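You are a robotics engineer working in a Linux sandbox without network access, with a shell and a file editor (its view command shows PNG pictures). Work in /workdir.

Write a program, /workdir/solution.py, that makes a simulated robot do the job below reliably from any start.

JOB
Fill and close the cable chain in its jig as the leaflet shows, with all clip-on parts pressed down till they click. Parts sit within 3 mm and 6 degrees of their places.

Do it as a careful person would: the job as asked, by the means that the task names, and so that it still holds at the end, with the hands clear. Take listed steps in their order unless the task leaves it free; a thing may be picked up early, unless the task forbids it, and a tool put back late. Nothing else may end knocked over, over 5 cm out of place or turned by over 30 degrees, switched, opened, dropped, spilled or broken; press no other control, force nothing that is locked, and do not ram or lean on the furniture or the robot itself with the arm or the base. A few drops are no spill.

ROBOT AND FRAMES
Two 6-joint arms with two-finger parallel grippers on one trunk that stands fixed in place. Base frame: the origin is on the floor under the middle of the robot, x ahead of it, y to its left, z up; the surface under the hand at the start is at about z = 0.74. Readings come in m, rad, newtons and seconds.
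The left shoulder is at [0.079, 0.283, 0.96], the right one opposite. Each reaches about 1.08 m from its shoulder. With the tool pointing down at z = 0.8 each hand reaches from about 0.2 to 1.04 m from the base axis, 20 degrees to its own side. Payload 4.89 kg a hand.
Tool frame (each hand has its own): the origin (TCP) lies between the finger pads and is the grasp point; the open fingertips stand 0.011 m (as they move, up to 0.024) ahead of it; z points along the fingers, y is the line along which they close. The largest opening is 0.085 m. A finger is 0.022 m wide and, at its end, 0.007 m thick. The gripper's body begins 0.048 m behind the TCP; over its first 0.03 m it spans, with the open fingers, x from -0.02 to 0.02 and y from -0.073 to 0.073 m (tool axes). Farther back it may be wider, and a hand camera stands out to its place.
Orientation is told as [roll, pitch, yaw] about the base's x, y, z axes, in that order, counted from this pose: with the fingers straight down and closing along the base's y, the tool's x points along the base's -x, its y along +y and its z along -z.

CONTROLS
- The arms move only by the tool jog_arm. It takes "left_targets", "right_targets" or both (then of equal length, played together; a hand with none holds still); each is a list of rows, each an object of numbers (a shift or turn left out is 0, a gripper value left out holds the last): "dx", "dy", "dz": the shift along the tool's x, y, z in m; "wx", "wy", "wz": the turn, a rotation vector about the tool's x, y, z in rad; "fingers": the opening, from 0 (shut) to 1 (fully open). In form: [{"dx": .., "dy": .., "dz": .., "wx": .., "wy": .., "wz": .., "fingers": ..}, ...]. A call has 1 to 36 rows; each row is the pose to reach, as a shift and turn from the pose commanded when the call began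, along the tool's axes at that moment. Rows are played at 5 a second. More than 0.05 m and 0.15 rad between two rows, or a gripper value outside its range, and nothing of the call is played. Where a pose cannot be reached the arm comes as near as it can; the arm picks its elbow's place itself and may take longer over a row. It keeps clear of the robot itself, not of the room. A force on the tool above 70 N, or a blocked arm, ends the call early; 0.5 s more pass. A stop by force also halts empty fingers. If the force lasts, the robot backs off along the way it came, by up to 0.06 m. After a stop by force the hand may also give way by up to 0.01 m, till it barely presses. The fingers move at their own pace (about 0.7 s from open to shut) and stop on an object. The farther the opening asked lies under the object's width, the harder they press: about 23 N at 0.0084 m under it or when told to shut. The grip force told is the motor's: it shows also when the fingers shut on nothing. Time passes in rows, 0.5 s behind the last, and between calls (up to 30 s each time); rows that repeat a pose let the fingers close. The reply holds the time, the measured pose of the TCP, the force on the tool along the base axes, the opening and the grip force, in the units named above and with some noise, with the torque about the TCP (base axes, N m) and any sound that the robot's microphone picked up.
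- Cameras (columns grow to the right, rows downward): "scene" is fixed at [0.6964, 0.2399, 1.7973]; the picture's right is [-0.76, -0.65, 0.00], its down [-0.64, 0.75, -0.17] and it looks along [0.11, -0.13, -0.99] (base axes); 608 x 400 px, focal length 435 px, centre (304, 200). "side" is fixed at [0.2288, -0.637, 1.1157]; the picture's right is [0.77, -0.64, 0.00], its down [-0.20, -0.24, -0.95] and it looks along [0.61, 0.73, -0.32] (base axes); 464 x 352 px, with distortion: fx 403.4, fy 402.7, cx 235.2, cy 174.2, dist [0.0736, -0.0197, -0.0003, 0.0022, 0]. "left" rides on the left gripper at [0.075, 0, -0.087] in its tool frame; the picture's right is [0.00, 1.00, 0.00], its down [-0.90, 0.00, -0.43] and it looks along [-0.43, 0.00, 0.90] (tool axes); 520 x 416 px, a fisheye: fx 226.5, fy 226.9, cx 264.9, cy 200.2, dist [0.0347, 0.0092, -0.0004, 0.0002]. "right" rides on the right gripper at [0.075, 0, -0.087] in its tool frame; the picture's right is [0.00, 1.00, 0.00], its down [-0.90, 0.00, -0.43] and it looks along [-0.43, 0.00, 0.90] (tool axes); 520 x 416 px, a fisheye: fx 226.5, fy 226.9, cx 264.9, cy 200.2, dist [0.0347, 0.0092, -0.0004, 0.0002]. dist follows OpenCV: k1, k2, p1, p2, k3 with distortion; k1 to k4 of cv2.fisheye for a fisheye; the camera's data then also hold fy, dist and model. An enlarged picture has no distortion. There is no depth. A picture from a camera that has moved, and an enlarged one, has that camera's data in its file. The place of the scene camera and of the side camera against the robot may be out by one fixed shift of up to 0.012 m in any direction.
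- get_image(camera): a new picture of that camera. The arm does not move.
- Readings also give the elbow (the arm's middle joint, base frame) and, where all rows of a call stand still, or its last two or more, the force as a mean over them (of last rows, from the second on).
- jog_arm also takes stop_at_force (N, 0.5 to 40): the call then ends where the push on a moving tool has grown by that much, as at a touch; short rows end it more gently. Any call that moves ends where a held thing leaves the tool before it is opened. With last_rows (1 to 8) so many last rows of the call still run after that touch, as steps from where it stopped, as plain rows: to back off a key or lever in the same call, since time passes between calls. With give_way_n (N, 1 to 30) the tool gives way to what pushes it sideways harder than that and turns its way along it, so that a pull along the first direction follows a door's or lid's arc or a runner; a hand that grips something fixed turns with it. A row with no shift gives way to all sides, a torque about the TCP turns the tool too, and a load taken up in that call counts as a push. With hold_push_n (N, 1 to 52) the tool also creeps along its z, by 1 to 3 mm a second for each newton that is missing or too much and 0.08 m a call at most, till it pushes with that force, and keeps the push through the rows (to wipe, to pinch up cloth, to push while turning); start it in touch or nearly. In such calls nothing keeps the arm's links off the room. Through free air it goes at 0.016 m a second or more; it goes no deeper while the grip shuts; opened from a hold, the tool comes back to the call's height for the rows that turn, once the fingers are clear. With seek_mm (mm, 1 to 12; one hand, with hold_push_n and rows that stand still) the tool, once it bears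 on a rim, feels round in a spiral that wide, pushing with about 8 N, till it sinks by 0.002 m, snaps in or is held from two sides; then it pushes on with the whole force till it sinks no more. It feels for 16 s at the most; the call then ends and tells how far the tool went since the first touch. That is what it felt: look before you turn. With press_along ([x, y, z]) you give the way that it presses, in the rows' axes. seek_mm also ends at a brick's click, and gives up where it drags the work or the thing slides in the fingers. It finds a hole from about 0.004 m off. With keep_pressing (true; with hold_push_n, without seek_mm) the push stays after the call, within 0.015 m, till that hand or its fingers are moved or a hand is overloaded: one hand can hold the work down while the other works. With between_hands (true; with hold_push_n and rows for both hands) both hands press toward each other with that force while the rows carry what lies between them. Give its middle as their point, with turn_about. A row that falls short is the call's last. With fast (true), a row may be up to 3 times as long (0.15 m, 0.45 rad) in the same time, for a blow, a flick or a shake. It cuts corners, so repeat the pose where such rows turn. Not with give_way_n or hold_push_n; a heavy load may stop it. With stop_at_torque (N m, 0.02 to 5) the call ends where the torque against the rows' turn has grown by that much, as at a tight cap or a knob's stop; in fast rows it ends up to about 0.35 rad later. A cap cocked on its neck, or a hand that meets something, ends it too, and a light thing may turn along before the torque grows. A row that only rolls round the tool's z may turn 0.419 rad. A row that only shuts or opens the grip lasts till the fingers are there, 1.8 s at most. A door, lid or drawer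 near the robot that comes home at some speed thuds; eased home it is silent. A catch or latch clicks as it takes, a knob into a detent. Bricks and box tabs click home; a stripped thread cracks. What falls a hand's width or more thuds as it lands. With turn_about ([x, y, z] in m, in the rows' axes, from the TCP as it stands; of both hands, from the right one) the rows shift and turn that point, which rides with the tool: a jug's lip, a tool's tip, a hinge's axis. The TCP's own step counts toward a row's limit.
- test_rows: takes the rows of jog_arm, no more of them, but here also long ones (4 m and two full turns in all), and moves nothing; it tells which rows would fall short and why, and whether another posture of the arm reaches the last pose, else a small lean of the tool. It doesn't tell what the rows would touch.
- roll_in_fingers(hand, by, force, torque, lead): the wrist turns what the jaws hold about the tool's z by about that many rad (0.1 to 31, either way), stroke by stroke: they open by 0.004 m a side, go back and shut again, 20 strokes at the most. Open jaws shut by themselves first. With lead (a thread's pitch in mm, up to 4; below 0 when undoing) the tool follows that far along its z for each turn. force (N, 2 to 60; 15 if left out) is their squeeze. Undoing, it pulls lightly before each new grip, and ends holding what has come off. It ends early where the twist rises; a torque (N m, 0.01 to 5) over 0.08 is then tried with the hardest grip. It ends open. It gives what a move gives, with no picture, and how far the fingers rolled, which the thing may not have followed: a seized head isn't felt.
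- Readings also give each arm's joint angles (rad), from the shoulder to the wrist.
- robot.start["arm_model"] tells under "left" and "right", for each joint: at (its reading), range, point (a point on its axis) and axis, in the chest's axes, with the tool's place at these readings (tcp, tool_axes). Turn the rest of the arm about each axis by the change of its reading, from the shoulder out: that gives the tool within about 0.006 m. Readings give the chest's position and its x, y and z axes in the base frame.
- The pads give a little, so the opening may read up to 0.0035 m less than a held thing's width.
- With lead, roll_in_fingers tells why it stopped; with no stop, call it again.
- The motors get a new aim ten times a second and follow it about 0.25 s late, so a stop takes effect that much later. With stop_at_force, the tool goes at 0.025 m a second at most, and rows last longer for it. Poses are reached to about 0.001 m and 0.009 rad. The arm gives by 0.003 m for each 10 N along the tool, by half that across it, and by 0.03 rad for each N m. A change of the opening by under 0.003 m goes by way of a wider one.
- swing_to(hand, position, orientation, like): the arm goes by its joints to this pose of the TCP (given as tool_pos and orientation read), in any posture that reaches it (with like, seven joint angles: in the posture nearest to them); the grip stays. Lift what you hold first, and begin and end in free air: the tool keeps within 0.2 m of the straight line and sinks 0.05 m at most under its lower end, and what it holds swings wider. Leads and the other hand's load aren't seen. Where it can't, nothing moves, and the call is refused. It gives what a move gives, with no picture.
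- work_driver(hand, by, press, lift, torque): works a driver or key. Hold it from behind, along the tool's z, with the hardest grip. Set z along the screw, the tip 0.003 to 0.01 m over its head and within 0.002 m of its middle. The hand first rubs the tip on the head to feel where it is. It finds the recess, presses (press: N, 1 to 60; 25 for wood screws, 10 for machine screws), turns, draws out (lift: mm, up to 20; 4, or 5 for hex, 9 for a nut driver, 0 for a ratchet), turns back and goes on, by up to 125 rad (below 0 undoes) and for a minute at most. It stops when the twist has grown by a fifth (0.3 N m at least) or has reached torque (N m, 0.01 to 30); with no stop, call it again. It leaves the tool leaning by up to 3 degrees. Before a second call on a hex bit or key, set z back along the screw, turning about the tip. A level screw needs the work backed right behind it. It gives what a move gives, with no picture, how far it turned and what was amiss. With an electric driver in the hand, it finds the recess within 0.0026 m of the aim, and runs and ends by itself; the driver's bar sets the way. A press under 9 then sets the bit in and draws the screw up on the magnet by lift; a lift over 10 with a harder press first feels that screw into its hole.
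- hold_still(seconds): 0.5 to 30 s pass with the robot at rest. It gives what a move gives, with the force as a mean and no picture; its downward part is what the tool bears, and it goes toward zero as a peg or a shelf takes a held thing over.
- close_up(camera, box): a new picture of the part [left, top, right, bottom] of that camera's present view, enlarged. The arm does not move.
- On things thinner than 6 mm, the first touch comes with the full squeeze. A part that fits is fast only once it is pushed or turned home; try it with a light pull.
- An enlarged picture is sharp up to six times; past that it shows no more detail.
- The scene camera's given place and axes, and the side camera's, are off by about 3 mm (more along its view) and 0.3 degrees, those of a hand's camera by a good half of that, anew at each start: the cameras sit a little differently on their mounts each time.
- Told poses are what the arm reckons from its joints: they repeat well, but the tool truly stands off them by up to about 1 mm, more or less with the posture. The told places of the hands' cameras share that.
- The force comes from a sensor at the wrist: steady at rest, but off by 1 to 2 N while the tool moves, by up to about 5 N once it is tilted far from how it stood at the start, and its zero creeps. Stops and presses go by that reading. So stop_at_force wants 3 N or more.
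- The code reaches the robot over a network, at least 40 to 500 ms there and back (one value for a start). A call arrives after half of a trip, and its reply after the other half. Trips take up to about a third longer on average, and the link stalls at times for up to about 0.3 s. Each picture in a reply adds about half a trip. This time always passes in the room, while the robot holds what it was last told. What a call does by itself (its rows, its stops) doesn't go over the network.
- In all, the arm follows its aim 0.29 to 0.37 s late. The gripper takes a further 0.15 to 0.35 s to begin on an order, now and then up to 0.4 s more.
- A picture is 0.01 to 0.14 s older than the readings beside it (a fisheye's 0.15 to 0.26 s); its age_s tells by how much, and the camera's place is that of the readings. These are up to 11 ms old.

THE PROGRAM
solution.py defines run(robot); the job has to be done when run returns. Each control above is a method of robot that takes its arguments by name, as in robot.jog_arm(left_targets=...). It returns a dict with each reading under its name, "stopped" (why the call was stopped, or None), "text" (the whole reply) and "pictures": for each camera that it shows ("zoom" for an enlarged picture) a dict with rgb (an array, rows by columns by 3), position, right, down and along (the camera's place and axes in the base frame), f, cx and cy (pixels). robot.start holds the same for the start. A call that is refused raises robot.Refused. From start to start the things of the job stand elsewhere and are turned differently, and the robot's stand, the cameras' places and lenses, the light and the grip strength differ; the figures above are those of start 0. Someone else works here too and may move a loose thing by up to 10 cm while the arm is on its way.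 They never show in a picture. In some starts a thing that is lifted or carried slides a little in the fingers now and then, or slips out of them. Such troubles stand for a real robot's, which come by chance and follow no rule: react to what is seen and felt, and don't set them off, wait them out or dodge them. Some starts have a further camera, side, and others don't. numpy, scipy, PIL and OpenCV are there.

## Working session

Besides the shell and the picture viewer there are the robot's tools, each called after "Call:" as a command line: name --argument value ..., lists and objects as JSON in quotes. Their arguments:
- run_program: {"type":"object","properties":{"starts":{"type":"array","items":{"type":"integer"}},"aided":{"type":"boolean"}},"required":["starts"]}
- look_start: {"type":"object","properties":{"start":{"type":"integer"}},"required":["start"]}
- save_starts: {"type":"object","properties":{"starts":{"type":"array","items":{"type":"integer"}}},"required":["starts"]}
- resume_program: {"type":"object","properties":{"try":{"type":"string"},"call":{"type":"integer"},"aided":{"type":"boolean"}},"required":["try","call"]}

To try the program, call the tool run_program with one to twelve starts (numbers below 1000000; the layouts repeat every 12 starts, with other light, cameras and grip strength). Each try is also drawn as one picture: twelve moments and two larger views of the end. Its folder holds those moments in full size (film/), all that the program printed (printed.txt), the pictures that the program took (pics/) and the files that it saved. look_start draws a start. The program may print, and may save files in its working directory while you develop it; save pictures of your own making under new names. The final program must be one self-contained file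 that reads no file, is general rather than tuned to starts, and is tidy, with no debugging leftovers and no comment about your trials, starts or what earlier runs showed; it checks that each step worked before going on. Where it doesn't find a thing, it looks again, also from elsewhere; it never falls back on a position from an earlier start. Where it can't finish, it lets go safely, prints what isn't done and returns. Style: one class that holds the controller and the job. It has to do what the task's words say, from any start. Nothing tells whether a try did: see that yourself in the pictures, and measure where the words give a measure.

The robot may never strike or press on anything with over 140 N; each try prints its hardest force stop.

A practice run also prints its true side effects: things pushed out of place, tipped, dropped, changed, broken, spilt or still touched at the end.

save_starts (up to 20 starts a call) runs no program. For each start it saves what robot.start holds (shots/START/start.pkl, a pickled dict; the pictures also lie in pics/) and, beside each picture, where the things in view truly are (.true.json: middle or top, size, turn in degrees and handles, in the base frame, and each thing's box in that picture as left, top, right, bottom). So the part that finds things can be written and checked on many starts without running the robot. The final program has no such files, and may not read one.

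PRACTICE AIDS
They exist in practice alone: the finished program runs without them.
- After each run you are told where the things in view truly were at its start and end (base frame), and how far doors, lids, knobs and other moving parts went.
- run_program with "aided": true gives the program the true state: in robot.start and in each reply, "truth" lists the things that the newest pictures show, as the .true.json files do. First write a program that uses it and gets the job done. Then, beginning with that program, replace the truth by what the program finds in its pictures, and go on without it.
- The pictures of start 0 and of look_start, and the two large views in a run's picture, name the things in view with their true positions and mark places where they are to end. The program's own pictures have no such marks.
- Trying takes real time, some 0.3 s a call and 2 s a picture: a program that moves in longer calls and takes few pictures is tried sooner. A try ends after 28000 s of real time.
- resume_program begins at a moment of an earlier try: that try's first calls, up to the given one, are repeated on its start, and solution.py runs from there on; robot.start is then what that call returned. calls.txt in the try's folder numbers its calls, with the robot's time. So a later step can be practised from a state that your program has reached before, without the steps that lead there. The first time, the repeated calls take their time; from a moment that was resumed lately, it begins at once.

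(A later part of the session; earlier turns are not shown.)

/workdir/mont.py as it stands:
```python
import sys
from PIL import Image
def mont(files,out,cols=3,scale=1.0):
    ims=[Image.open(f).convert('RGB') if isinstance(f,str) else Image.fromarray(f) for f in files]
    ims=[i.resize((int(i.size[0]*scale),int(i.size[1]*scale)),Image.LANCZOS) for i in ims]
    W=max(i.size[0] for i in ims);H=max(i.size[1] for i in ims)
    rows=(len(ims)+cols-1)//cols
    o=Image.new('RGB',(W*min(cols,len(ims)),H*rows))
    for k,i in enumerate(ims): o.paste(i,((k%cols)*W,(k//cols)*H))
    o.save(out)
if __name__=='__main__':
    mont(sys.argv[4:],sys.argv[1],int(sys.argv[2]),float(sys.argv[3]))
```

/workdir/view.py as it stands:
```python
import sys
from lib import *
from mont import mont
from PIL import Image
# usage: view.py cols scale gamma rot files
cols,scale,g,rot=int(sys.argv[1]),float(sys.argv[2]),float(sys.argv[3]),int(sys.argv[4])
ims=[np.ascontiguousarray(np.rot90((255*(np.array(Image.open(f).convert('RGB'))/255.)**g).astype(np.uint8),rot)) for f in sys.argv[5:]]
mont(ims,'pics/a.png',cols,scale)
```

Call:
run_program --starts '[0,1,2,3,4,5,6,7,8,9,10,11]' --aided true

```text
start 0: the program ran to its end; ended at 174 s after 113 calls; force stops 0; side effects: none; picture: runs/007_start0/film.png
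truly, at the start (base frame, m): strain relief comb middle [0.933, 0.405, 0.766], turned -91.0 degrees; strain relief comb middle [0.932, 0.361, 0.766], turned -91.0 degrees; orange cable length middle [0.984, 0.13, 0.763], turned -96.0 degrees; green cable length middle [1.016, 0.126, 0.761], turned -96.0 degrees; grey cable length middle [1.048, 0.123, 0.762], turned -96.0 degrees; separator middle [0.736, 0.442, 0.768], turned -91.0 degrees; separator middle [0.734, 0.378, 0.768], turned -91.0 degrees; separator middle [0.776, 0.441, 0.768], turned -91.0 degrees; separator middle [0.774, 0.377, 0.768], turned -91.0 degrees; separator middle [0.816, 0.44, 0.768], turned -91.0 degrees; separator middle [0.814, 0.376, 0.768], turned -91.0 degrees; black end bracket middle [0.726, 0.162, 0.758], turned -108.0 degrees; blue end bracket middle [0.701, 0.054, 0.758], turned -113.0 degrees; crossbar middle [0.696, -0.2, 0.758], turned 0.0 degrees; crossbar middle [1.006, -0.145, 0.746], turned 146.0 degrees; crossbar middle [0.889, -0.128, 0.746], turned 88.0 degrees
truly, at the end (base frame, m): strain relief comb middle [0.933, 0.405, 0.766], turned -91.0 degrees; strain relief comb middle [0.932, 0.361, 0.766], turned -91.0 degrees; orange cable length middle [0.984, 0.13, 0.763], turned -96.0 degrees; green cable length middle [1.016, 0.126, 0.761], turned -96.0 degrees; grey cable length middle [1.048, 0.123, 0.762], turned -96.0 degrees; separator middle [0.736, 0.442, 0.768], turned -91.0 degrees; separator middle [0.734, 0.378, 0.768], turned -91.0 degrees; separator middle [0.776, 0.441, 0.768], turned -91.0 degrees; separator middle [0.774, 0.377, 0.768], turned -91.0 degrees; separator middle [0.816, 0.44, 0.768], turned -91.0 degrees; separator middle [0.814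, 0.376, 0.768], turned -91.0 degrees; black end bracket middle [0.726, 0.162, 0.758], turned -108.0 degrees; blue end bracket middle [0.701, 0.054, 0.758], turned -113.0 degrees; crossbar middle [0.73, -0.206, 0.758], turned -1.0 degrees; crossbar middle [1.006, -0.145, 0.746], turned 146.0 degrees; crossbar middle [0.889, -0.128, 0.746], turned 88.0 degrees

start 1: the program ran to its end; ended at 163 s after 100 calls; force stops 0; side effects: none; picture: runs/007_start1/film.png
truly, at the start (base frame, m): strain relief comb middle [0.876, 0.147, 0.766], turned -88.0 degrees; strain relief comb middle [0.878, 0.103, 0.766], turned -88.0 degrees; orange cable length middle [0.998, -0.113, 0.763], turned -90.0 degrees; green cable length middle [1.03, -0.113, 0.761], turned -90.0 degrees; grey cable length middle [1.062, -0.113, 0.762], turned -90.0 degrees; separator middle [0.677, 0.171, 0.768], turned -88.0 degrees; separator middle [0.68, 0.107, 0.768], turned -88.0 degrees; separator middle [0.717, 0.173, 0.768], turned -88.0 degrees; separator middle [0.72, 0.109, 0.768], turned -88.0 degrees; separator middle [0.757, 0.175, 0.768], turned -88.0 degrees; separator middle [0.76, 0.111, 0.768], turned -88.0 degrees; black end bracket middle [0.755, -0.116, 0.758], turned -6.0 degrees; blue end bracket middle [0.706, -0.241, 0.758], turned 69.0 degrees; crossbar middle [0.699, -0.417, 0.756], turned 169.0 degrees; crossbar middle [0.748, -0.45, 0.758], turned 0.0 degrees; crossbar middle [1.054, -0.367, 0.746], turned 31.0 degrees
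truly, at the end (base frame, m): strain relief comb middle [0.876, 0.147, 0.766], turned -88.0 degrees; strain relief comb middle [0.878, 0.103, 0.766], turned -88.0 degrees; orange cable length middle [0.998, -0.113, 0.763], turned -90.0 degrees; green cable length middle [1.03, -0.113, 0.761], turned -90.0 degrees; grey cable length middle [1.062, -0.113, 0.762], turned -90.0 degrees; separator middle [0.677, 0.171, 0.768], turned -88.0 degrees; separator middle [0.68, 0.107, 0.768], turned -88.0 degrees; separator middle [0.717, 0.172, 0.768], turned -88.0 degrees; separator middle [0.72, 0.109, 0.768], turned -88.0 degrees; separator middle [0.757, 0.175, 0.768], turned -88.0 degrees; separator middle [0.76, 0.111, 0.768], turned -88.0 degrees; black end bracket middle [0.756, -0.117, 0.758], turned -6.0 degrees; blue end bracket middle [0.707, -0.242, 0.758], turned 69.0 degrees; crossbar middle [0.699, -0.417, 0.756], turned 169.0 degrees; crossbar middle [0.748, -0.451, 0.758], turned 0.0 degrees; crossbar middle [1.054, -0.367, 0.746], turned 31.0 degrees

start 2: the program ran to its end; ended at 217 s after 113 calls; force stops 0; side effects: none; picture: runs/007_start2/film.png
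truly, at the start (base frame, m): strain relief comb middle [0.889, 0.425, 0.766], turned -91.0 degrees; strain relief comb middle [0.889, 0.381, 0.766], turned -91.0 degrees; orange cable length middle [0.994, 0.138, 0.763], turned -87.0 degrees; green cable length middle [1.026, 0.14, 0.761], turned -87.0 degrees; grey cable length middle [1.058, 0.141, 0.762], turned -87.0 degrees; separator middle [0.692, 0.458, 0.768], turned -91.0 degrees; separator middle [0.691, 0.394, 0.768], turned -91.0 degrees; separator middle [0.732, 0.458, 0.768], turned -91.0 degrees; separator middle [0.731, 0.394, 0.768], turned -91.0 degrees; separator middle [0.772, 0.458, 0.768], turned -91.0 degrees; separator middle [0.771, 0.394, 0.768], turned -91.0 degrees; black end bracket middle [0.742, 0.187, 0.758], turned -148.0 degrees; blue end bracket middle [0.682, 0.027, 0.758], turned -123.0 degrees; crossbar middle [0.775, -0.073, 0.746], turned -165.0 degrees; crossbar middle [0.634, -0.184, 0.746], turned 1.0 degrees; crossbar middle [1.026, -0.175, 0.746], turned 45.0 degrees
truly, at the end (base frame, m): strain relief comb middle [0.889, 0.425, 0.766], turned -91.0 degrees; strain relief comb middle [0.889, 0.381, 0.766], turned -91.0 degrees; orange cable length middle [0.994, 0.138, 0.763], turned -87.0 degrees; green cable length middle [1.026, 0.14, 0.761], turned -87.0 degrees; grey cable length middle [1.058, 0.141, 0.762], turned -87.0 degrees; separator middle [0.692, 0.458, 0.768], turned -91.0 degrees; separator middle [0.691, 0.395, 0.768], turned -91.0 degrees; separator middle [0.732, 0.457, 0.768], turned -91.0 degrees; separator middle [0.731, 0.395, 0.768], turned -91.0 degrees; separator middle [0.772, 0.458, 0.768], turned -91.0 degrees; separator middle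 [0.771, 0.394, 0.768], turned -91.0 degrees; black end bracket middle [0.741, 0.187, 0.758], turned -148.0 degrees; blue end bracket middle [0.682, 0.027, 0.758], turned -123.0 degrees; crossbar middle [0.775, -0.073, 0.746], turned -165.0 degrees; crossbar middle [0.634, -0.184, 0.746], turned 1.0 degrees; crossbar middle [1.026, -0.175, 0.746], turned 45.0 degrees

start 3: the program ran to its end; ended at 156 s after 100 calls; force stops 0; side effects: none; picture: runs/007_start3/film.png
truly, at the start (base frame, m): strain relief comb middle [0.906, 0.253, 0.766], turned -80.0 degrees; strain relief comb middle [0.914, 0.209, 0.766], turned -80.0 degrees; orange cable length middle [0.995, -0.143, 0.763], turned -93.0 degrees; green cable length middle [1.027, -0.144, 0.761], turned -93.0 degrees; grey cable length middle [1.059, -0.145, 0.762], turned -93.0 degrees; separator middle [0.706, 0.25, 0.768], turned -80.0 degrees; separator middle [0.717, 0.187, 0.768], turned -80.0 degrees; separator middle [0.745, 0.257, 0.768], turned -80.0 degrees; separator middle [0.756, 0.194, 0.768], turned -80.0 degrees; separator middle [0.785, 0.264, 0.768], turned -80.0 degrees; separator middle [0.796, 0.201, 0.768], turned -80.0 degrees; black end bracket middle [0.732, -0.045, 0.758], turned 71.0 degrees; blue end bracket middle [0.696, -0.199, 0.758], turned 122.0 degrees; crossbar middle [0.675, -0.316, 0.75], turned -33.0 degrees; crossbar middle [1.06, -0.411, 0.746], turned -63.0 degrees; crossbar middle [0.832, -0.54, 0.746], turned -60.0 degrees
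truly, at the end (base frame, m): strain relief comb middle [0.906, 0.253, 0.766], turned -80.0 degrees; strain relief comb middle [0.914, 0.209, 0.766], turned -80.0 degrees; orange cable length middle [0.995, -0.143, 0.763], turned -93.0 degrees; green cable length middle [1.027, -0.144, 0.761], turned -93.0 degrees; grey cable length middle [1.059, -0.145, 0.762], turned -93.0 degrees; separator middle [0.705, 0.251, 0.768], turned -80.0 degrees; separator middle [0.716, 0.187, 0.768], turned -80.0 degrees; separator middle [0.745, 0.258, 0.768], turned -80.0 degrees; separator middle [0.756, 0.194, 0.768], turned -80.0 degrees; separator middle [0.785, 0.264, 0.768], turned -80.0 degrees; separator middle [0.796, 0.201, 0.768], turned -80.0 degrees; black end bracket middle [0.731, -0.045, 0.758], turned 71.0 degrees; blue end bracket middle [0.697, -0.199, 0.758], turned 122.0 degrees; crossbar middle [0.675, -0.316, 0.75], turned -33.0 degrees; crossbar middle [1.06, -0.411, 0.746], turned -63.0 degrees; crossbar middle [0.832, -0.541, 0.746], turned -60.0 degrees

start 4: the program ran to its end; ended at 150 s after 100 calls; force stops 0; side effects: none; picture: runs/007_start4/film.png
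truly, at the start (base frame, m): strain relief comb middle [0.873, 0.195, 0.766], turned -88.0 degrees; strain relief comb middle [0.875, 0.152, 0.766], turned -88.0 degrees; orange cable length middle [0.993, -0.072, 0.763], turned -88.0 degrees; green cable length middle [1.025, -0.071, 0.761], turned -88.0 degrees; grey cable length middle [1.057, -0.07, 0.762], turned -88.0 degrees; separator middle [0.674, 0.22, 0.768], turned -88.0 degrees; separator middle [0.676, 0.156, 0.768], turned -88.0 degrees; separator middle [0.714, 0.222, 0.768], turned -88.0 degrees; separator middle [0.716, 0.158, 0.768], turned -88.0 degrees; separator middle [0.754, 0.223, 0.768], turned -88.0 degrees; separator middle [0.756, 0.159, 0.768], turned -88.0 degrees; black end bracket middle [0.716, -0.087, 0.758], turned 50.0 degrees; blue end bracket middle [0.707, -0.284, 0.758], turned -75.0 degrees; crossbar middle [0.702, -0.528, 0.75], turned -174.0 degrees; crossbar middle [0.791, -0.557, 0.746], turned -55.0 degrees; crossbar middle [0.903, -0.503, 0.75], turned -82.0 degrees
truly, at the end (base frame, m): strain relief comb middle [0.873, 0.195, 0.766], turned -88.0 degrees; strain relief comb middle [0.874, 0.152, 0.766], turned -88.0 degrees; orange cable length middle [0.993, -0.072, 0.763], turned -88.0 degrees; green cable length middle [1.025, -0.071, 0.761], turned -88.0 degrees; grey cable length middle [1.057, -0.07, 0.762], turned -88.0 degrees; separator middle [0.674, 0.22, 0.768], turned -88.0 degrees; separator middle [0.676, 0.157, 0.768], turned -88.0 degrees; separator middle [0.714, 0.221, 0.768], turned -88.0 degrees; separator middle [0.716, 0.157, 0.768], turned -88.0 degrees; separator middle [0.754, 0.223, 0.768], turned -88.0 degrees; separator middle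 [0.756, 0.159, 0.768], turned -88.0 degrees; black end bracket middle [0.715, -0.088, 0.758], turned 50.0 degrees; blue end bracket middle [0.706, -0.283, 0.758], turned -75.0 degrees; crossbar middle [0.702, -0.528, 0.75], turned -174.0 degrees; crossbar middle [0.792, -0.557, 0.746], turned -55.0 degrees; crossbar middle [0.903, -0.503, 0.75], turned -82.0 degrees

start 5: the program ran to its end; ended at 180 s after 113 calls; force stops 0; side effects: none; picture: runs/007_start5/film.png
truly, at the start (base frame, m): strain relief comb middle [0.91, 0.394, 0.766], turned -86.0 degrees; strain relief comb middle [0.913, 0.35, 0.766], turned -86.0 degrees; orange cable length middle [0.991, 0.093, 0.763], turned -96.0 degrees; green cable length middle [1.023, 0.09, 0.761], turned -96.0 degrees; grey cable length middle [1.055, 0.086, 0.762], turned -96.0 degrees; separator middle [0.711, 0.412, 0.768], turned -86.0 degrees; separator middle [0.715, 0.349, 0.768], turned -86.0 degrees; separator middle [0.751, 0.415, 0.768], turned -86.0 degrees; separator middle [0.755, 0.351, 0.768], turned -86.0 degrees; separator middle [0.79, 0.418, 0.768], turned -86.0 degrees; separator middle [0.795, 0.354, 0.768], turned -86.0 degrees; black end bracket middle [0.782, 0.529, 0.758], turned -122.0 degrees; blue end bracket middle [0.683, 0.116, 0.758], turned -64.0 degrees; crossbar middle [0.911, -0.142, 0.75], turned 96.0 degrees; crossbar middle [0.699, -0.03, 0.746], turned 174.0 degrees; crossbar middle [0.789, -0.112, 0.746], turned 80.0 degrees
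truly, at the end (base frame, m): strain relief comb middle [0.91, 0.394, 0.766], turned -86.0 degrees; strain relief comb middle [0.913, 0.35, 0.766], turned -86.0 degrees; orange cable length middle [0.991, 0.093, 0.763], turned -96.0 degrees; green cable length middle [1.023, 0.09, 0.761], turned -96.0 degrees; grey cable length middle [1.055, 0.086, 0.762], turned -96.0 degrees; separator middle [0.711, 0.413, 0.768], turned -86.0 degrees; separator middle [0.715, 0.348, 0.768], turned -86.0 degrees; separator middle [0.751, 0.416, 0.768], turned -86.0 degrees; separator middle [0.755, 0.352, 0.768], turned -86.0 degrees; separator middle [0.79, 0.418, 0.768], turned -86.0 degrees; separator middle [0.795, 0.354, 0.768], turned -86.0 degrees; black end bracket middle [0.782, 0.529, 0.758], turned -122.0 degrees; blue end bracket middle [0.682, 0.117, 0.758], turned -64.0 degrees; crossbar middle [0.911, -0.142, 0.75], turned 96.0 degrees; crossbar middle [0.698, -0.03, 0.746], turned 174.0 degrees; crossbar middle [0.789, -0.111, 0.746], turned 79.0 degrees

start 6: the program ran to its end; ended at 160 s after 100 calls; force stops 0; side effects: none; picture: runs/007_start6/film.png
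truly, at the start (base frame, m): strain relief comb middle [0.897, 0.242, 0.766], turned -63.0 degrees; strain relief comb middle [0.917, 0.203, 0.766], turned -63.0 degrees; orange cable length middle [0.992, -0.138, 0.763], turned -89.0 degrees; green cable length middle [1.024, -0.138, 0.761], turned -89.0 degrees; grey cable length middle [1.056, -0.137, 0.762], turned -89.0 degrees; separator middle [0.705, 0.182, 0.768], turned -63.0 degrees; separator middle [0.734, 0.125, 0.768], turned -63.0 degrees; separator middle [0.741, 0.2, 0.768], turned -63.0 degrees; separator middle [0.77, 0.143, 0.768], turned -63.0 degrees; separator middle [0.777, 0.218, 0.768], turned -63.0 degrees; separator middle [0.806, 0.16, 0.768], turned -63.0 degrees; black end bracket middle [0.707, -0.002, 0.758], turned -45.0 degrees; blue end bracket middle [0.702, -0.136, 0.758], turned 138.0 degrees; crossbar middle [0.756, -0.498, 0.746], turned 108.0 degrees; crossbar middle [0.95, -0.364, 0.746], turned -154.0 degrees; crossbar middle [1.027, -0.436, 0.746], turned -54.0 degrees
truly, at the end (base frame, m): strain relief comb middle [0.897, 0.242, 0.766], turned -63.0 degrees; strain relief comb middle [0.917, 0.203, 0.766], turned -63.0 degrees; orange cable length middle [0.992, -0.138, 0.763], turned -89.0 degrees; green cable length middle [1.024, -0.138, 0.761], turned -89.0 degrees; grey cable length middle [1.056, -0.137, 0.762], turned -89.0 degrees; separator middle [0.705, 0.181, 0.768], turned -63.0 degrees; separator middle [0.734, 0.125, 0.768], turned -63.0 degrees; separator middle [0.741, 0.2, 0.768], turned -63.0 degrees; separator middle [0.77, 0.143, 0.768], turned -63.0 degrees; separator middle [0.777, 0.218, 0.768], turned -63.0 degrees; separator middle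 [0.806, 0.16, 0.768], turned -63.0 degrees; black end bracket middle [0.706, -0.002, 0.758], turned -45.0 degrees; blue end bracket middle [0.702, -0.135, 0.758], turned 138.0 degrees; crossbar middle [0.757, -0.497, 0.746], turned 108.0 degrees; crossbar middle [0.95, -0.364, 0.746], turned -154.0 degrees; crossbar middle [1.027, -0.436, 0.746], turned -54.0 degrees

start 7: the program ran to its end; ended at 163 s after 113 calls; force stops 0; side effects: none; picture: runs/007_start7/film.png
truly, at the start (base frame, m): strain relief comb middle [0.931, 0.207, 0.766], turned -114.0 degrees; strain relief comb middle [0.914, 0.166, 0.766], turned -114.0 degrees; orange cable length middle [0.988, -0.127, 0.763], turned -86.0 degrees; green cable length middle [1.02, -0.125, 0.761], turned -86.0 degrees; grey cable length middle [1.052, -0.122, 0.762], turned -86.0 degrees; separator middle [0.763, 0.315, 0.768], turned -114.0 degrees; separator middle [0.737, 0.257, 0.768], turned -114.0 degrees; separator middle [0.799, 0.299, 0.768], turned -114.0 degrees; separator middle [0.774, 0.241, 0.768], turned -114.0 degrees; separator middle [0.836, 0.283, 0.768], turned -114.0 degrees; separator middle [0.81, 0.225, 0.768], turned -114.0 degrees; black end bracket middle [0.664, 0.017, 0.758], turned -15.0 degrees; blue end bracket middle [0.716, -0.24, 0.758], turned -108.0 degrees; crossbar middle [0.683, -0.312, 0.746], turned 85.0 degrees; crossbar middle [0.72, -0.108, 0.746], turned 164.0 degrees; crossbar middle [0.92, -0.42, 0.758], turned -34.0 degrees
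truly, at the end (base frame, m): strain relief comb middle [0.931, 0.207, 0.766], turned -114.0 degrees; strain relief comb middle [0.913, 0.166, 0.766], turned -114.0 degrees; orange cable length middle [0.988, -0.127, 0.763], turned -86.0 degrees; green cable length middle [1.02, -0.125, 0.761], turned -86.0 degrees; grey cable length middle [1.052, -0.122, 0.762], turned -86.0 degrees; separator middle [0.762, 0.315, 0.768], turned -114.0 degrees; separator middle [0.737, 0.257, 0.768], turned -114.0 degrees; separator middle [0.798, 0.299, 0.768], turned -114.0 degrees; separator middle [0.774, 0.241, 0.768], turned -114.0 degrees; separator middle [0.836, 0.283, 0.768], turned -114.0 degrees; separator middle [0.81, 0.225, 0.768], turned -114.0 degrees; black end bracket middle [0.666, 0.017, 0.758], turned -15.0 degrees; blue end bracket middle [0.715, -0.239, 0.758], turned -108.0 degrees; crossbar middle [0.68, -0.327, 0.746], turned -84.0 degrees; crossbar middle [0.72, -0.108, 0.746], turned 164.0 degrees; crossbar middle [0.92, -0.42, 0.758], turned -34.0 degrees

start 8: the program ran to its end; ended at 187 s after 113 calls; force stops 0; side effects: none; picture: runs/007_start8/film.png
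truly, at the start (base frame, m): strain relief comb middle [0.883, 0.143, 0.766], turned -79.0 degrees; strain relief comb middle [0.891, 0.1, 0.766], turned -79.0 degrees; orange cable length middle [0.996, -0.038, 0.762], turned 93.0 degrees; green cable length middle [1.029, -0.144, 0.761], turned -90.0 degrees; grey cable length middle [1.061, -0.144, 0.762], turned -90.0 degrees; separator middle [0.682, 0.138, 0.768], turned -79.0 degrees; separator middle [0.694, 0.076, 0.768], turned -79.0 degrees; separator middle [0.721, 0.146, 0.768], turned -79.0 degrees; separator middle [0.733, 0.083, 0.768], turned -79.0 degrees; separator middle [0.761, 0.153, 0.768], turned -79.0 degrees; separator middle [0.772, 0.09, 0.768], turned -79.0 degrees; black end bracket middle [0.676, -0.159, 0.758], turned -164.0 degrees; blue end bracket middle [0.653, -0.293, 0.758], turned -173.0 degrees; crossbar middle [0.658, -0.572, 0.746], turned 71.0 degrees; crossbar middle [0.844, -0.546, 0.746], turned -101.0 degrees; crossbar middle [0.931, -0.47, 0.755], turned -63.0 degrees
truly, at the end (base frame, m): strain relief comb middle [0.883, 0.143, 0.766], turned -79.0 degrees; strain relief comb middle [0.891, 0.1, 0.766], turned -79.0 degrees; orange cable length middle [0.996, -0.038, 0.762], turned 93.0 degrees; green cable length middle [1.029, -0.144, 0.761], turned -90.0 degrees; grey cable length middle [1.061, -0.144, 0.762], turned -90.0 degrees; separator middle [0.683, 0.138, 0.768], turned -79.0 degrees; separator middle [0.694, 0.075, 0.768], turned -79.0 degrees; separator middle [0.721, 0.146, 0.768], turned -79.0 degrees; separator middle [0.733, 0.083, 0.768], turned -79.0 degrees; separator middle [0.761, 0.153, 0.768], turned -79.0 degrees; separator middle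 [0.773, 0.09, 0.768], turned -79.0 degrees; black end bracket middle [0.677, -0.159, 0.758], turned -164.0 degrees; blue end bracket middle [0.653, -0.292, 0.758], turned -173.0 degrees; crossbar middle [0.659, -0.573, 0.746], turned 71.0 degrees; crossbar middle [0.844, -0.547, 0.746], turned -101.0 degrees; crossbar middle [0.931, -0.47, 0.755], turned -63.0 degrees

start 9: the program ran to its end; ended at 145 s after 113 calls; force stops 0; side effects: none; picture: runs/007_start9/film.png
truly, at the start (base frame, m): strain relief comb middle [0.954, 0.218, 0.766], turned -112.0 degrees; strain relief comb middle [0.937, 0.177, 0.766], turned -112.0 degrees; orange cable length middle [0.971, -0.105, 0.763], turned -86.0 degrees; green cable length middle [1.002, -0.102, 0.761], turned -86.0 degrees; grey cable length middle [1.034, -0.1, 0.762], turned -86.0 degrees; separator middle [0.782, 0.322, 0.768], turned -112.0 degrees; separator middle [0.758, 0.263, 0.768], turned -112.0 degrees; separator middle [0.819, 0.307, 0.768], turned -112.0 degrees; separator middle [0.795, 0.248, 0.768], turned -112.0 degrees; separator middle [0.856, 0.292, 0.768], turned -112.0 degrees; separator middle [0.832, 0.233, 0.768], turned -112.0 degrees; black end bracket middle [0.697, -0.064, 0.758], turned -176.0 degrees; blue end bracket middle [0.713, -0.276, 0.758], turned 115.0 degrees; crossbar middle [0.925, -0.323, 0.746], turned 96.0 degrees; crossbar middle [0.725, -0.552, 0.746], turned 160.0 degrees; crossbar middle [0.716, -0.171, 0.746], turned -125.0 degrees
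truly, at the end (base frame, m): strain relief comb middle [0.953, 0.218, 0.766], turned -112.0 degrees; strain relief comb middle [0.937, 0.177, 0.766], turned -112.0 degrees; orange cable length middle [0.971, -0.105, 0.763], turned -86.0 degrees; green cable length middle [1.002, -0.102, 0.761], turned -86.0 degrees; grey cable length middle [1.034, -0.1, 0.762], turned -86.0 degrees; separator middle [0.782, 0.322, 0.768], turned -112.0 degrees; separator middle [0.757, 0.263, 0.768], turned -112.0 degrees; separator middle [0.818, 0.307, 0.768], turned -112.0 degrees; separator middle [0.794, 0.248, 0.768], turned -112.0 degrees; separator middle [0.856, 0.292, 0.768], turned -112.0 degrees; separator middle [0.832, 0.233, 0.768], turned -112.0 degrees; black end bracket middle [0.695, -0.063, 0.758], turned -176.0 degrees; blue end bracket middle [0.713, -0.276, 0.758], turned 115.0 degrees; crossbar middle [0.925, -0.323, 0.746], turned 96.0 degrees; crossbar middle [0.725, -0.552, 0.746], turned 160.0 degrees; crossbar middle [0.716, -0.171, 0.746], turned -125.0 degrees

start 10: the program ran to its end; ended at 165 s after 100 calls; force stops 0; side effects: none; picture: runs/007_start10/film.png
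truly, at the start (base frame, m): strain relief comb middle [0.89, 0.4, 0.766], turned -90.0 degrees; strain relief comb middle [0.89, 0.356, 0.766], turned -90.0 degrees; orange cable length middle [0.975, 0.057, 0.763], turned -91.0 degrees; green cable length middle [1.007, 0.057, 0.761], turned -91.0 degrees; grey cable length middle [1.039, 0.056, 0.762], turned -91.0 degrees; separator middle [0.692, 0.432, 0.768], turned -90.0 degrees; separator middle [0.692, 0.368, 0.768], turned -90.0 degrees; separator middle [0.732, 0.432, 0.768], turned -90.0 degrees; separator middle [0.732, 0.368, 0.768], turned -90.0 degrees; separator middle [0.772, 0.432, 0.768], turned -90.0 degrees; separator middle [0.772, 0.368, 0.768], turned -90.0 degrees; black end bracket middle [0.781, 0.552, 0.758], turned 154.0 degrees; blue end bracket middle [0.702, -0.074, 0.758], turned 63.0 degrees; crossbar middle [0.676, 0.053, 0.746], turned 134.0 degrees; crossbar middle [0.938, -0.148, 0.747], turned 11.0 degrees; crossbar middle [0.799, -0.286, 0.75], turned -8.0 degrees
truly, at the end (base frame, m): strain relief comb middle [0.89, 0.4, 0.766], turned -90.0 degrees; strain relief comb middle [0.89, 0.356, 0.766], turned -90.0 degrees; orange cable length middle [0.975, 0.057, 0.763], turned -91.0 degrees; green cable length middle [1.007, 0.057, 0.761], turned -91.0 degrees; grey cable length middle [1.039, 0.056, 0.762], turned -91.0 degrees; separator middle [0.692, 0.431, 0.768], turned -90.0 degrees; separator middle [0.667, 0.371, 0.753], turned -57.0 degrees; separator middle [0.732, 0.432, 0.768], turned -90.0 degrees; separator middle [0.732, 0.368, 0.768], turned -90.0 degrees; separator middle [0.772, 0.432, 0.768], turned -90.0 degrees; separator middle [0.772,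 0.368, 0.768], turned -90.0 degrees; black end bracket middle [0.782, 0.552, 0.758], turned 154.0 degrees; blue end bracket middle [0.702, -0.076, 0.758], turned 63.0 degrees; crossbar middle [0.676, 0.053, 0.746], turned 134.0 degrees; crossbar middle [0.938, -0.148, 0.747], turned 11.0 degrees; crossbar middle [0.799, -0.286, 0.75], turned -8.0 degrees

start 11: the program ran to its end; ended at 171 s after 113 calls; force stops 0; side effects: none; picture: runs/007_start11/film.png
truly, at the start (base frame, m): strain relief comb middle [0.899, 0.236, 0.766], turned -92.0 degrees; strain relief comb middle [0.897, 0.192, 0.766], turned -92.0 degrees; orange cable length middle [0.981, -0.045, 0.763], turned -91.0 degrees; green cable length middle [1.013, -0.045, 0.761], turned -91.0 degrees; grey cable length middle [1.045, -0.046, 0.762], turned -91.0 degrees; separator middle [0.702, 0.275, 0.768], turned -92.0 degrees; separator middle [0.7, 0.211, 0.768], turned -92.0 degrees; separator middle [0.742, 0.274, 0.768], turned -92.0 degrees; separator middle [0.74, 0.21, 0.768], turned -92.0 degrees; separator middle [0.782, 0.272, 0.768], turned -92.0 degrees; separator middle [0.78, 0.208, 0.768], turned -92.0 degrees; black end bracket middle [0.687, 0.058, 0.758], turned 122.0 degrees; blue end bracket middle [0.735, -0.222, 0.758], turned 42.0 degrees; crossbar middle [0.732, -0.061, 0.746], turned 141.0 degrees; crossbar middle [0.85, -0.322, 0.758], turned -24.0 degrees; crossbar middle [0.69, -0.368, 0.758], turned -38.0 degrees
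truly, at the end (base frame, m): strain relief comb middle [0.899, 0.236, 0.766], turned -92.0 degrees; strain relief comb middle [0.897, 0.192, 0.766], turned -92.0 degrees; orange cable length middle [0.981, -0.045, 0.763], turned -91.0 degrees; green cable length middle [1.013, -0.045, 0.761], turned -91.0 degrees; grey cable length middle [1.045, -0.046, 0.762], turned -91.0 degrees; separator middle [0.702, 0.275, 0.768], turned -92.0 degrees; separator middle [0.7, 0.212, 0.768], turned -92.0 degrees; separator middle [0.742, 0.274, 0.768], turned -92.0 degrees; separator middle [0.739, 0.21, 0.768], turned -92.0 degrees; separator middle [0.782, 0.272, 0.768], turned -92.0 degrees; separator middle [0.78, 0.208, 0.768], turned -92.0 degrees; black end bracket middle [0.687, 0.058, 0.758], turned 122.0 degrees; blue end bracket middle [0.736, -0.222, 0.758], turned 42.0 degrees; crossbar middle [0.732, -0.061, 0.746], turned 141.0 degrees; crossbar middle [0.85, -0.322, 0.758], turned -24.0 degrees; crossbar middle [0.69, -0.369, 0.758], turned -38.0 degrees
```

```bash
cd /workdir; cat > t.py <<'EOF'
import re,numpy as np
for i in range(12):
    L=open(f'runs/007_start{i}/log.txt').read().split('\n');name=None
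    print('start',i,L[-2][:5])
    for l in L:
        if 'CHANGED' in l:print(l)
        elif '|' in l:
            v=[np.array(m.split(),float) for m in re.findall(r'\[([-\d\. ]+)\] t',l)];t=[int(x) for x in re.findall(r'\] t(\d+)',l)]
            if np.ptp(v,axis=0).max()>2 or max(t)>2 or "'" in l:print(name,l)
        else:name=l
EOF
python3 t.py; python3 view.py 4 0.75 0.8 0 runs/007_start{0,1,2,3,4,5,6,7,8,9,10,11}/leaf.png
```

```text
start 0 147.8
  CHANGED carry 20.6 separator [0.735, 0.441, 0.788] -91.0 0 nearest [0.736, 0.442, 0.768]
  CHANGED carry 43.8 separator [0.733, 0.378, 0.788] -91.0 0 nearest [0.734, 0.378, 0.768]
  CHANGED carry 66.0 separator [0.777, 0.441, 0.787] -91.0 0 nearest [0.776, 0.441, 0.768]
  CHANGED carry 85.6 separator [0.774, 0.377, 0.788] -91.0 0 nearest [0.774, 0.377, 0.768]
  CHANGED carry 104.8 black end bracket [0.726, 0.162, 0.779] -108.0 0 nearest [0.726, 0.162, 0.758]
  CHANGED carry 125.8 blue end bracket [0.701, 0.055, 0.779] -113.0 0 nearest [0.701, 0.054, 0.758]
  CHANGED 60 138.3 crossbar [0.725, -0.206, 0.758] 1.0 0 nearest [0.696, -0.2, 0.758]
  CHANGED 0 140.3 crossbar [0.724, -0.206, 0.762] 1.0 28 nearest [0.725, -0.206, 0.758]
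crossbar [0.696, -0.2, 0.758]    141.8 [-6. 29. 22.] t0 w0.0  | 143.0 [-6. 28. 93.] t0 w0.0  | 144.5 [-156.   28.   93.] t0 w0.0  | 146.0 [-6. 27. 93.] t0 w0.0  | 147.2 [-6. 28. 43.] t0 w0.0  | 148.1 [-6. 28. 24.] t0 w0.0 
  CHANGED 130 157.2 crossbar [0.73, -0.206, 0.758] -1.0 0 nearest [0.725, -0.206, 0.758]
  CHANGED carry 166.8 crossbar [0.888, -0.128, 0.762] 88.0 0 nearest [0.889, -0.128, 0.746]
crossbar [0.889, -0.128, 0.746]    161.7 [ 0.  1. 26.] t0 w20.0  | 162.8 [ 0.  0. 26.] t0 w20.0  | 164.3 [ 0.  0. 26.] t0 w20.0 ['right hand out of reach, approached as far as the arm can: row 3 (row 3: joint 3 at its end (1 is at the shoulder); short by 0.005 m and 0.0 rad)'] | 165.7 [ 0. -0. 26.] t0 w20.0  | 166.8 [ 0.  0. 26.] t0 w20.0  | 167.7 [ 0. -0. 26.] t0 w20.0 
start 1 137.2
  CHANGED carry 23.6 separator [0.677, 0.171, 0.788] -88.0 0 nearest [0.677, 0.171, 0.768]
  CHANGED carry 45.3 separator [0.68, 0.107, 0.787] -88.0 0 nearest [0.68, 0.107, 0.768]
  CHANGED carry 66.9 separator [0.718, 0.173, 0.786] -88.0 0 nearest [0.717, 0.173, 0.768]
  CHANGED carry 88.9 separator [0.721, 0.108, 0.787] -88.0 0 nearest [0.72, 0.109, 0.768]
  CHANGED carry 110.6 black end bracket [0.755, -0.115, 0.778] -6.0 0 nearest [0.755, -0.116, 0.758]
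  CHANGED carry 133.5 blue end bracket [0.706, -0.24, 0.778] 69.0 0 nearest [0.706, -0.241, 0.758]
  CHANGED carry 155.3 crossbar [0.748, -0.45, 0.778] 0.0 0 nearest [0.748, -0.45, 0.758]
start 2 174.1
  CHANGED carry 27.7 separator [0.692, 0.458, 0.787] -91.0 0 nearest [0.692, 0.458, 0.768]
  CHANGED carry 52.7 separator [0.691, 0.394, 0.787] -91.0 0 nearest [0.691, 0.394, 0.768]
  CHANGED carry 77.3 separator [0.732, 0.458, 0.788] -91.0 0 nearest [0.732, 0.458, 0.768]
  CHANGED carry 102.5 separator [0.731, 0.394, 0.788] -91.0 0 nearest [0.731, 0.394, 0.768]
  CHANGED carry 126.4 black end bracket [0.742, 0.187, 0.779] -148.0 0 nearest [0.742, 0.187, 0.758]
  CHANGED carry 152.8 blue end bracket [0.683, 0.028, 0.779] -123.0 0 nearest [0.682, 0.027, 0.758]
  CHANGED carry 181.4 crossbar [0.774, -0.073, 0.767] -165.0 1 nearest [0.775, -0.073, 0.746]
  CHANGED carry 207.6 crossbar [0.634, -0.184, 0.767] 1.0 1 nearest [0.634, -0.184, 0.746]
start 3 124.0
  CHANGED carry 21.0 separator [0.706, 0.251, 0.787] -80.0 0 nearest [0.706, 0.25, 0.768]
  CHANGED carry 41.0 separator [0.717, 0.187, 0.787] -80.0 0 nearest [0.717, 0.187, 0.768]
  CHANGED carry 63.7 separator [0.745, 0.257, 0.788] -80.0 0 nearest [0.745, 0.257, 0.768]
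  CHANGED carry 84.2 separator [0.757, 0.193, 0.788] -80.0 1 nearest [0.756, 0.194, 0.768]
  CHANGED carry 106.4 black end bracket [0.732, -0.045, 0.778] 71.0 0 nearest [0.732, -0.045, 0.758]
  CHANGED carry 128.9 blue end bracket [0.697, -0.199, 0.779] 122.0 0 nearest [0.696, -0.199, 0.758]
  CHANGED carry 148.2 crossbar [0.832, -0.541, 0.766] -60.0 0 nearest [0.832, -0.54, 0.746]
start 4 127.6
  CHANGED carry 21.3 separator [0.674, 0.22, 0.788] -88.0 0 nearest [0.674, 0.22, 0.768]
  CHANGED carry 41.6 separator [0.676, 0.156, 0.787] -88.0 0 nearest [0.676, 0.156, 0.768]
  CHANGED carry 61.9 separator [0.714, 0.222, 0.787] -88.0 0 nearest [0.714, 0.222, 0.768]
  CHANGED carry 82.0 separator [0.717, 0.157, 0.788] -88.0 0 nearest [0.716, 0.158, 0.768]
  CHANGED carry 104.1 black end bracket [0.715, -0.087, 0.778] 50.0 0 nearest [0.716, -0.087, 0.758]
  CHANGED carry 124.1 blue end bracket [0.708, -0.284, 0.779] -75.0 0 nearest [0.707, -0.284, 0.758]
  CHANGED carry 143.6 crossbar [0.791, -0.557, 0.767] -55.0 0 nearest [0.791, -0.557, 0.746]
start 5 133.2
  CHANGED carry 22.5 separator [0.711, 0.413, 0.788] -86.0 0 nearest [0.711, 0.412, 0.768]
  CHANGED carry 44.1 separator [0.715, 0.348, 0.788] -86.0 0 nearest [0.715, 0.349, 0.768]
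  CHANGED carry 65.7 separator [0.752, 0.415, 0.788] -86.0 1 nearest [0.751, 0.415, 0.768]
  CHANGED carry 87.3 separator [0.754, 0.352, 0.788] -86.0 0 nearest [0.755, 0.351, 0.768]
  CHANGED carry 108.4 black end bracket [0.783, 0.529, 0.779] -122.0 0 nearest [0.782, 0.529, 0.758]
  CHANGED carry 129.0 blue end bracket [0.682, 0.116, 0.78] -64.0 0 nearest [0.683, 0.116, 0.758]
  CHANGED carry 150.8 crossbar [0.698, -0.03, 0.766] 174.0 0 nearest [0.699, -0.03, 0.746]
  CHANGED carry 172.1 crossbar [0.789, -0.112, 0.767] 80.0 0 nearest [0.789, -0.112, 0.746]
start 6 122.1
  CHANGED carry 24.7 separator [0.706, 0.18, 0.787] -63.0 1 nearest [0.705, 0.182, 0.768]
  CHANGED carry 45.6 separator [0.734, 0.125, 0.787] -63.0 0 nearest [0.734, 0.125, 0.768]
  CHANGED carry 66.4 separator [0.742, 0.198, 0.788] -63.0 0 nearest [0.741, 0.2, 0.768]
  CHANGED carry 89.4 separator [0.77, 0.142, 0.787] -63.0 1 nearest [0.77, 0.143, 0.768]
  CHANGED carry 110.9 black end bracket [0.707, -0.002, 0.778] -45.0 0 nearest [0.707, -0.002, 0.758]
  CHANGED carry 133.0 blue end bracket [0.702, -0.136, 0.779] 138.0 0 nearest [0.702, -0.136, 0.758]
  CHANGED carry 153.3 crossbar [0.756, -0.498, 0.766] 108.0 1 nearest [0.756, -0.498, 0.746]
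start 7 125.8
  CHANGED carry 19.2 separator [0.763, 0.314, 0.787] -114.0 1 nearest [0.763, 0.315, 0.768]
  CHANGED carry 39.6 separator [0.736, 0.258, 0.788] -114.0 0 nearest [0.737, 0.257, 0.768]
  CHANGED carry 58.3 separator [0.799, 0.301, 0.787] -114.0 1 nearest [0.799, 0.299, 0.768]
  CHANGED carry 78.9 separator [0.774, 0.241, 0.788] -114.0 0 nearest [0.774, 0.241, 0.768]
  CHANGED carry 99.8 black end bracket [0.666, 0.017, 0.777] -15.0 2 nearest [0.664, 0.017, 0.758]
  CHANGED carry 119.3 blue end bracket [0.716, -0.239, 0.778] -108.0 0 nearest [0.716, -0.24, 0.758]
  CHANGED carry 133.1 crossbar [0.68, -0.327, 0.746] -84.0 180 nearest [0.683, -0.312, 0.746]
crossbar [0.683, -0.312, 0.746]    132.0 [-0. -1. 23.] t0 w20.0  | 133.1 [  2. -15.  93.] t180 w0.0  | 134.0 [  1. -19.  92.] t180 w0.0 ['stopped in row 2 (right hand): the held thing left the tool; the commanded pose is now the measured one'] | 134.9 [  3. -14.  94.] t180 w0.0  | 136.1 [  1. -15.  43.] t180 w0.0  | 137.0 [  2. -15.  24.] t180 w0.0 
  CHANGED carry 156.5 crossbar [0.721, -0.108, 0.766] 164.0 0 nearest [0.72, -0.108, 0.746]
start 8 147.6
  CHANGED carry 23.6 separator [0.682, 0.138, 0.788] -79.0 0 nearest [0.682, 0.138, 0.768]
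  CHANGED carry 45.0 separator [0.694, 0.076, 0.788] -79.0 0 nearest [0.694, 0.076, 0.768]
  CHANGED carry 68.5 separator [0.722, 0.147, 0.788] -79.0 0 nearest [0.721, 0.146, 0.768]
  CHANGED carry 93.2 separator [0.733, 0.083, 0.787] -79.0 1 nearest [0.733, 0.083, 0.768]
  CHANGED carry 117.0 black end bracket [0.675, -0.159, 0.778] -164.0 0 nearest [0.676, -0.159, 0.758]
  CHANGED carry 138.0 blue end bracket [0.653, -0.293, 0.78] -173.0 0 nearest [0.653, -0.293, 0.758]
  CHANGED carry 157.8 crossbar [0.659, -0.571, 0.767] 71.0 0 nearest [0.658, -0.572, 0.746]
  CHANGED carry 179.0 crossbar [0.844, -0.545, 0.766] -101.0 1 nearest [0.844, -0.546, 0.746]
start 9 111.3
  CHANGED carry 17.1 separator [0.782, 0.323, 0.787] -112.0 0 nearest [0.782, 0.322, 0.768]
  CHANGED carry 34.2 separator [0.758, 0.263, 0.787] -112.0 0 nearest [0.758, 0.263, 0.768]
  CHANGED carry 52.0 separator [0.819, 0.307, 0.788] -112.0 1 nearest [0.819, 0.307, 0.768]
black end bracket [0.697, -0.064, 0.758]    83.9 [-25. -44.  29.] t0 w4.1  | 85.0 [-22. -41. 101.] t0 w0.0  | 85.8 [-21. -42. 101.] t0 w0.0 ['stopped in row 2 (right hand): the held thing left the tool; the commanded pose is now the measured one'] | 86.6 [-22. -42. 101.] t0 w0.0  | 87.6 [-23. -42.  50.] t0 w0.0  | 88.4 [-23. -43.  42.] t1 w0.0 
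  CHANGED carry 105.5 blue end bracket [0.713, -0.276, 0.778] 115.0 0 nearest [0.713, -0.276, 0.758]
  CHANGED carry 122.4 crossbar [0.725, -0.551, 0.767] 160.0 0 nearest [0.725, -0.552, 0.746]
  CHANGED carry 139.6 crossbar [0.716, -0.17, 0.767] -125.0 0 nearest [0.716, -0.171, 0.746]
start 10 129.4
  CHANGED carry 23.3 separator [0.692, 0.43, 0.788] -90.0 0 nearest [0.692, 0.432, 0.768]
  CHANGED carry 40.9 separator [0.667, 0.371, 0.753] -57.0 111 nearest [0.692, 0.368, 0.768]
separator [0.692, 0.368, 0.768]    39.5 [-0.  0. 29.] t1 w3.2  | 40.9 [ 1. 40. 99.] t0 w0.0  | 41.9 [ 1. 40. 98.] t0 w0.0 ['stopped in row 1 (left hand): the held thing left the tool; the commanded pose is now the measured one'] | 42.9 [-0. 40. 99.] t0 w0.0  | 44.2 [-1. 41. 49.] t0 w0.0  | 45.2 [ 0. 39. 30.] t0 w0.0 
  CHANGED carry 65.4 separator [0.732, 0.431, 0.788] -90.0 0 nearest [0.732, 0.432, 0.768]
  CHANGED carry 88.8 separator [0.733, 0.367, 0.788] -90.0 0 nearest [0.732, 0.368, 0.768]
  CHANGED carry 109.5 black end bracket [0.782, 0.553, 0.779] 154.0 0 nearest [0.781, 0.552, 0.758]
  CHANGED carry 134.6 blue end bracket [0.702, -0.074, 0.779] 63.0 0 nearest [0.702, -0.074, 0.758]
  CHANGED carry 156.9 crossbar [0.676, 0.053, 0.765] 134.0 1 nearest [0.676, 0.053, 0.746]
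start 11 149.6
  CHANGED carry 20.8 separator [0.701, 0.276, 0.788] -92.0 0 nearest [0.702, 0.275, 0.768]
  CHANGED carry 42.3 separator [0.7, 0.211, 0.788] -92.0 0 nearest [0.7, 0.211, 0.768]
  CHANGED carry 61.9 separator [0.742, 0.274, 0.788] -92.0 0 nearest [0.742, 0.274, 0.768]
  CHANGED carry 84.0 separator [0.74, 0.209, 0.787] -92.0 0 nearest [0.74, 0.21, 0.768]
  CHANGED carry 103.7 black end bracket [0.687, 0.058, 0.779] 122.0 0 nearest [0.687, 0.058, 0.758]
  CHANGED carry 123.8 blue end bracket [0.735, -0.223, 0.779] 42.0 0 nearest [0.735, -0.222, 0.758]
  CHANGED carry 144.8 crossbar [0.732, -0.061, 0.767] 141.0 0 nearest [0.732, -0.061, 0.746]
  CHANGED carry 163.8 crossbar [0.689, -0.369, 0.776] -39.0 1 nearest [0.69, -0.368, 0.758]
```

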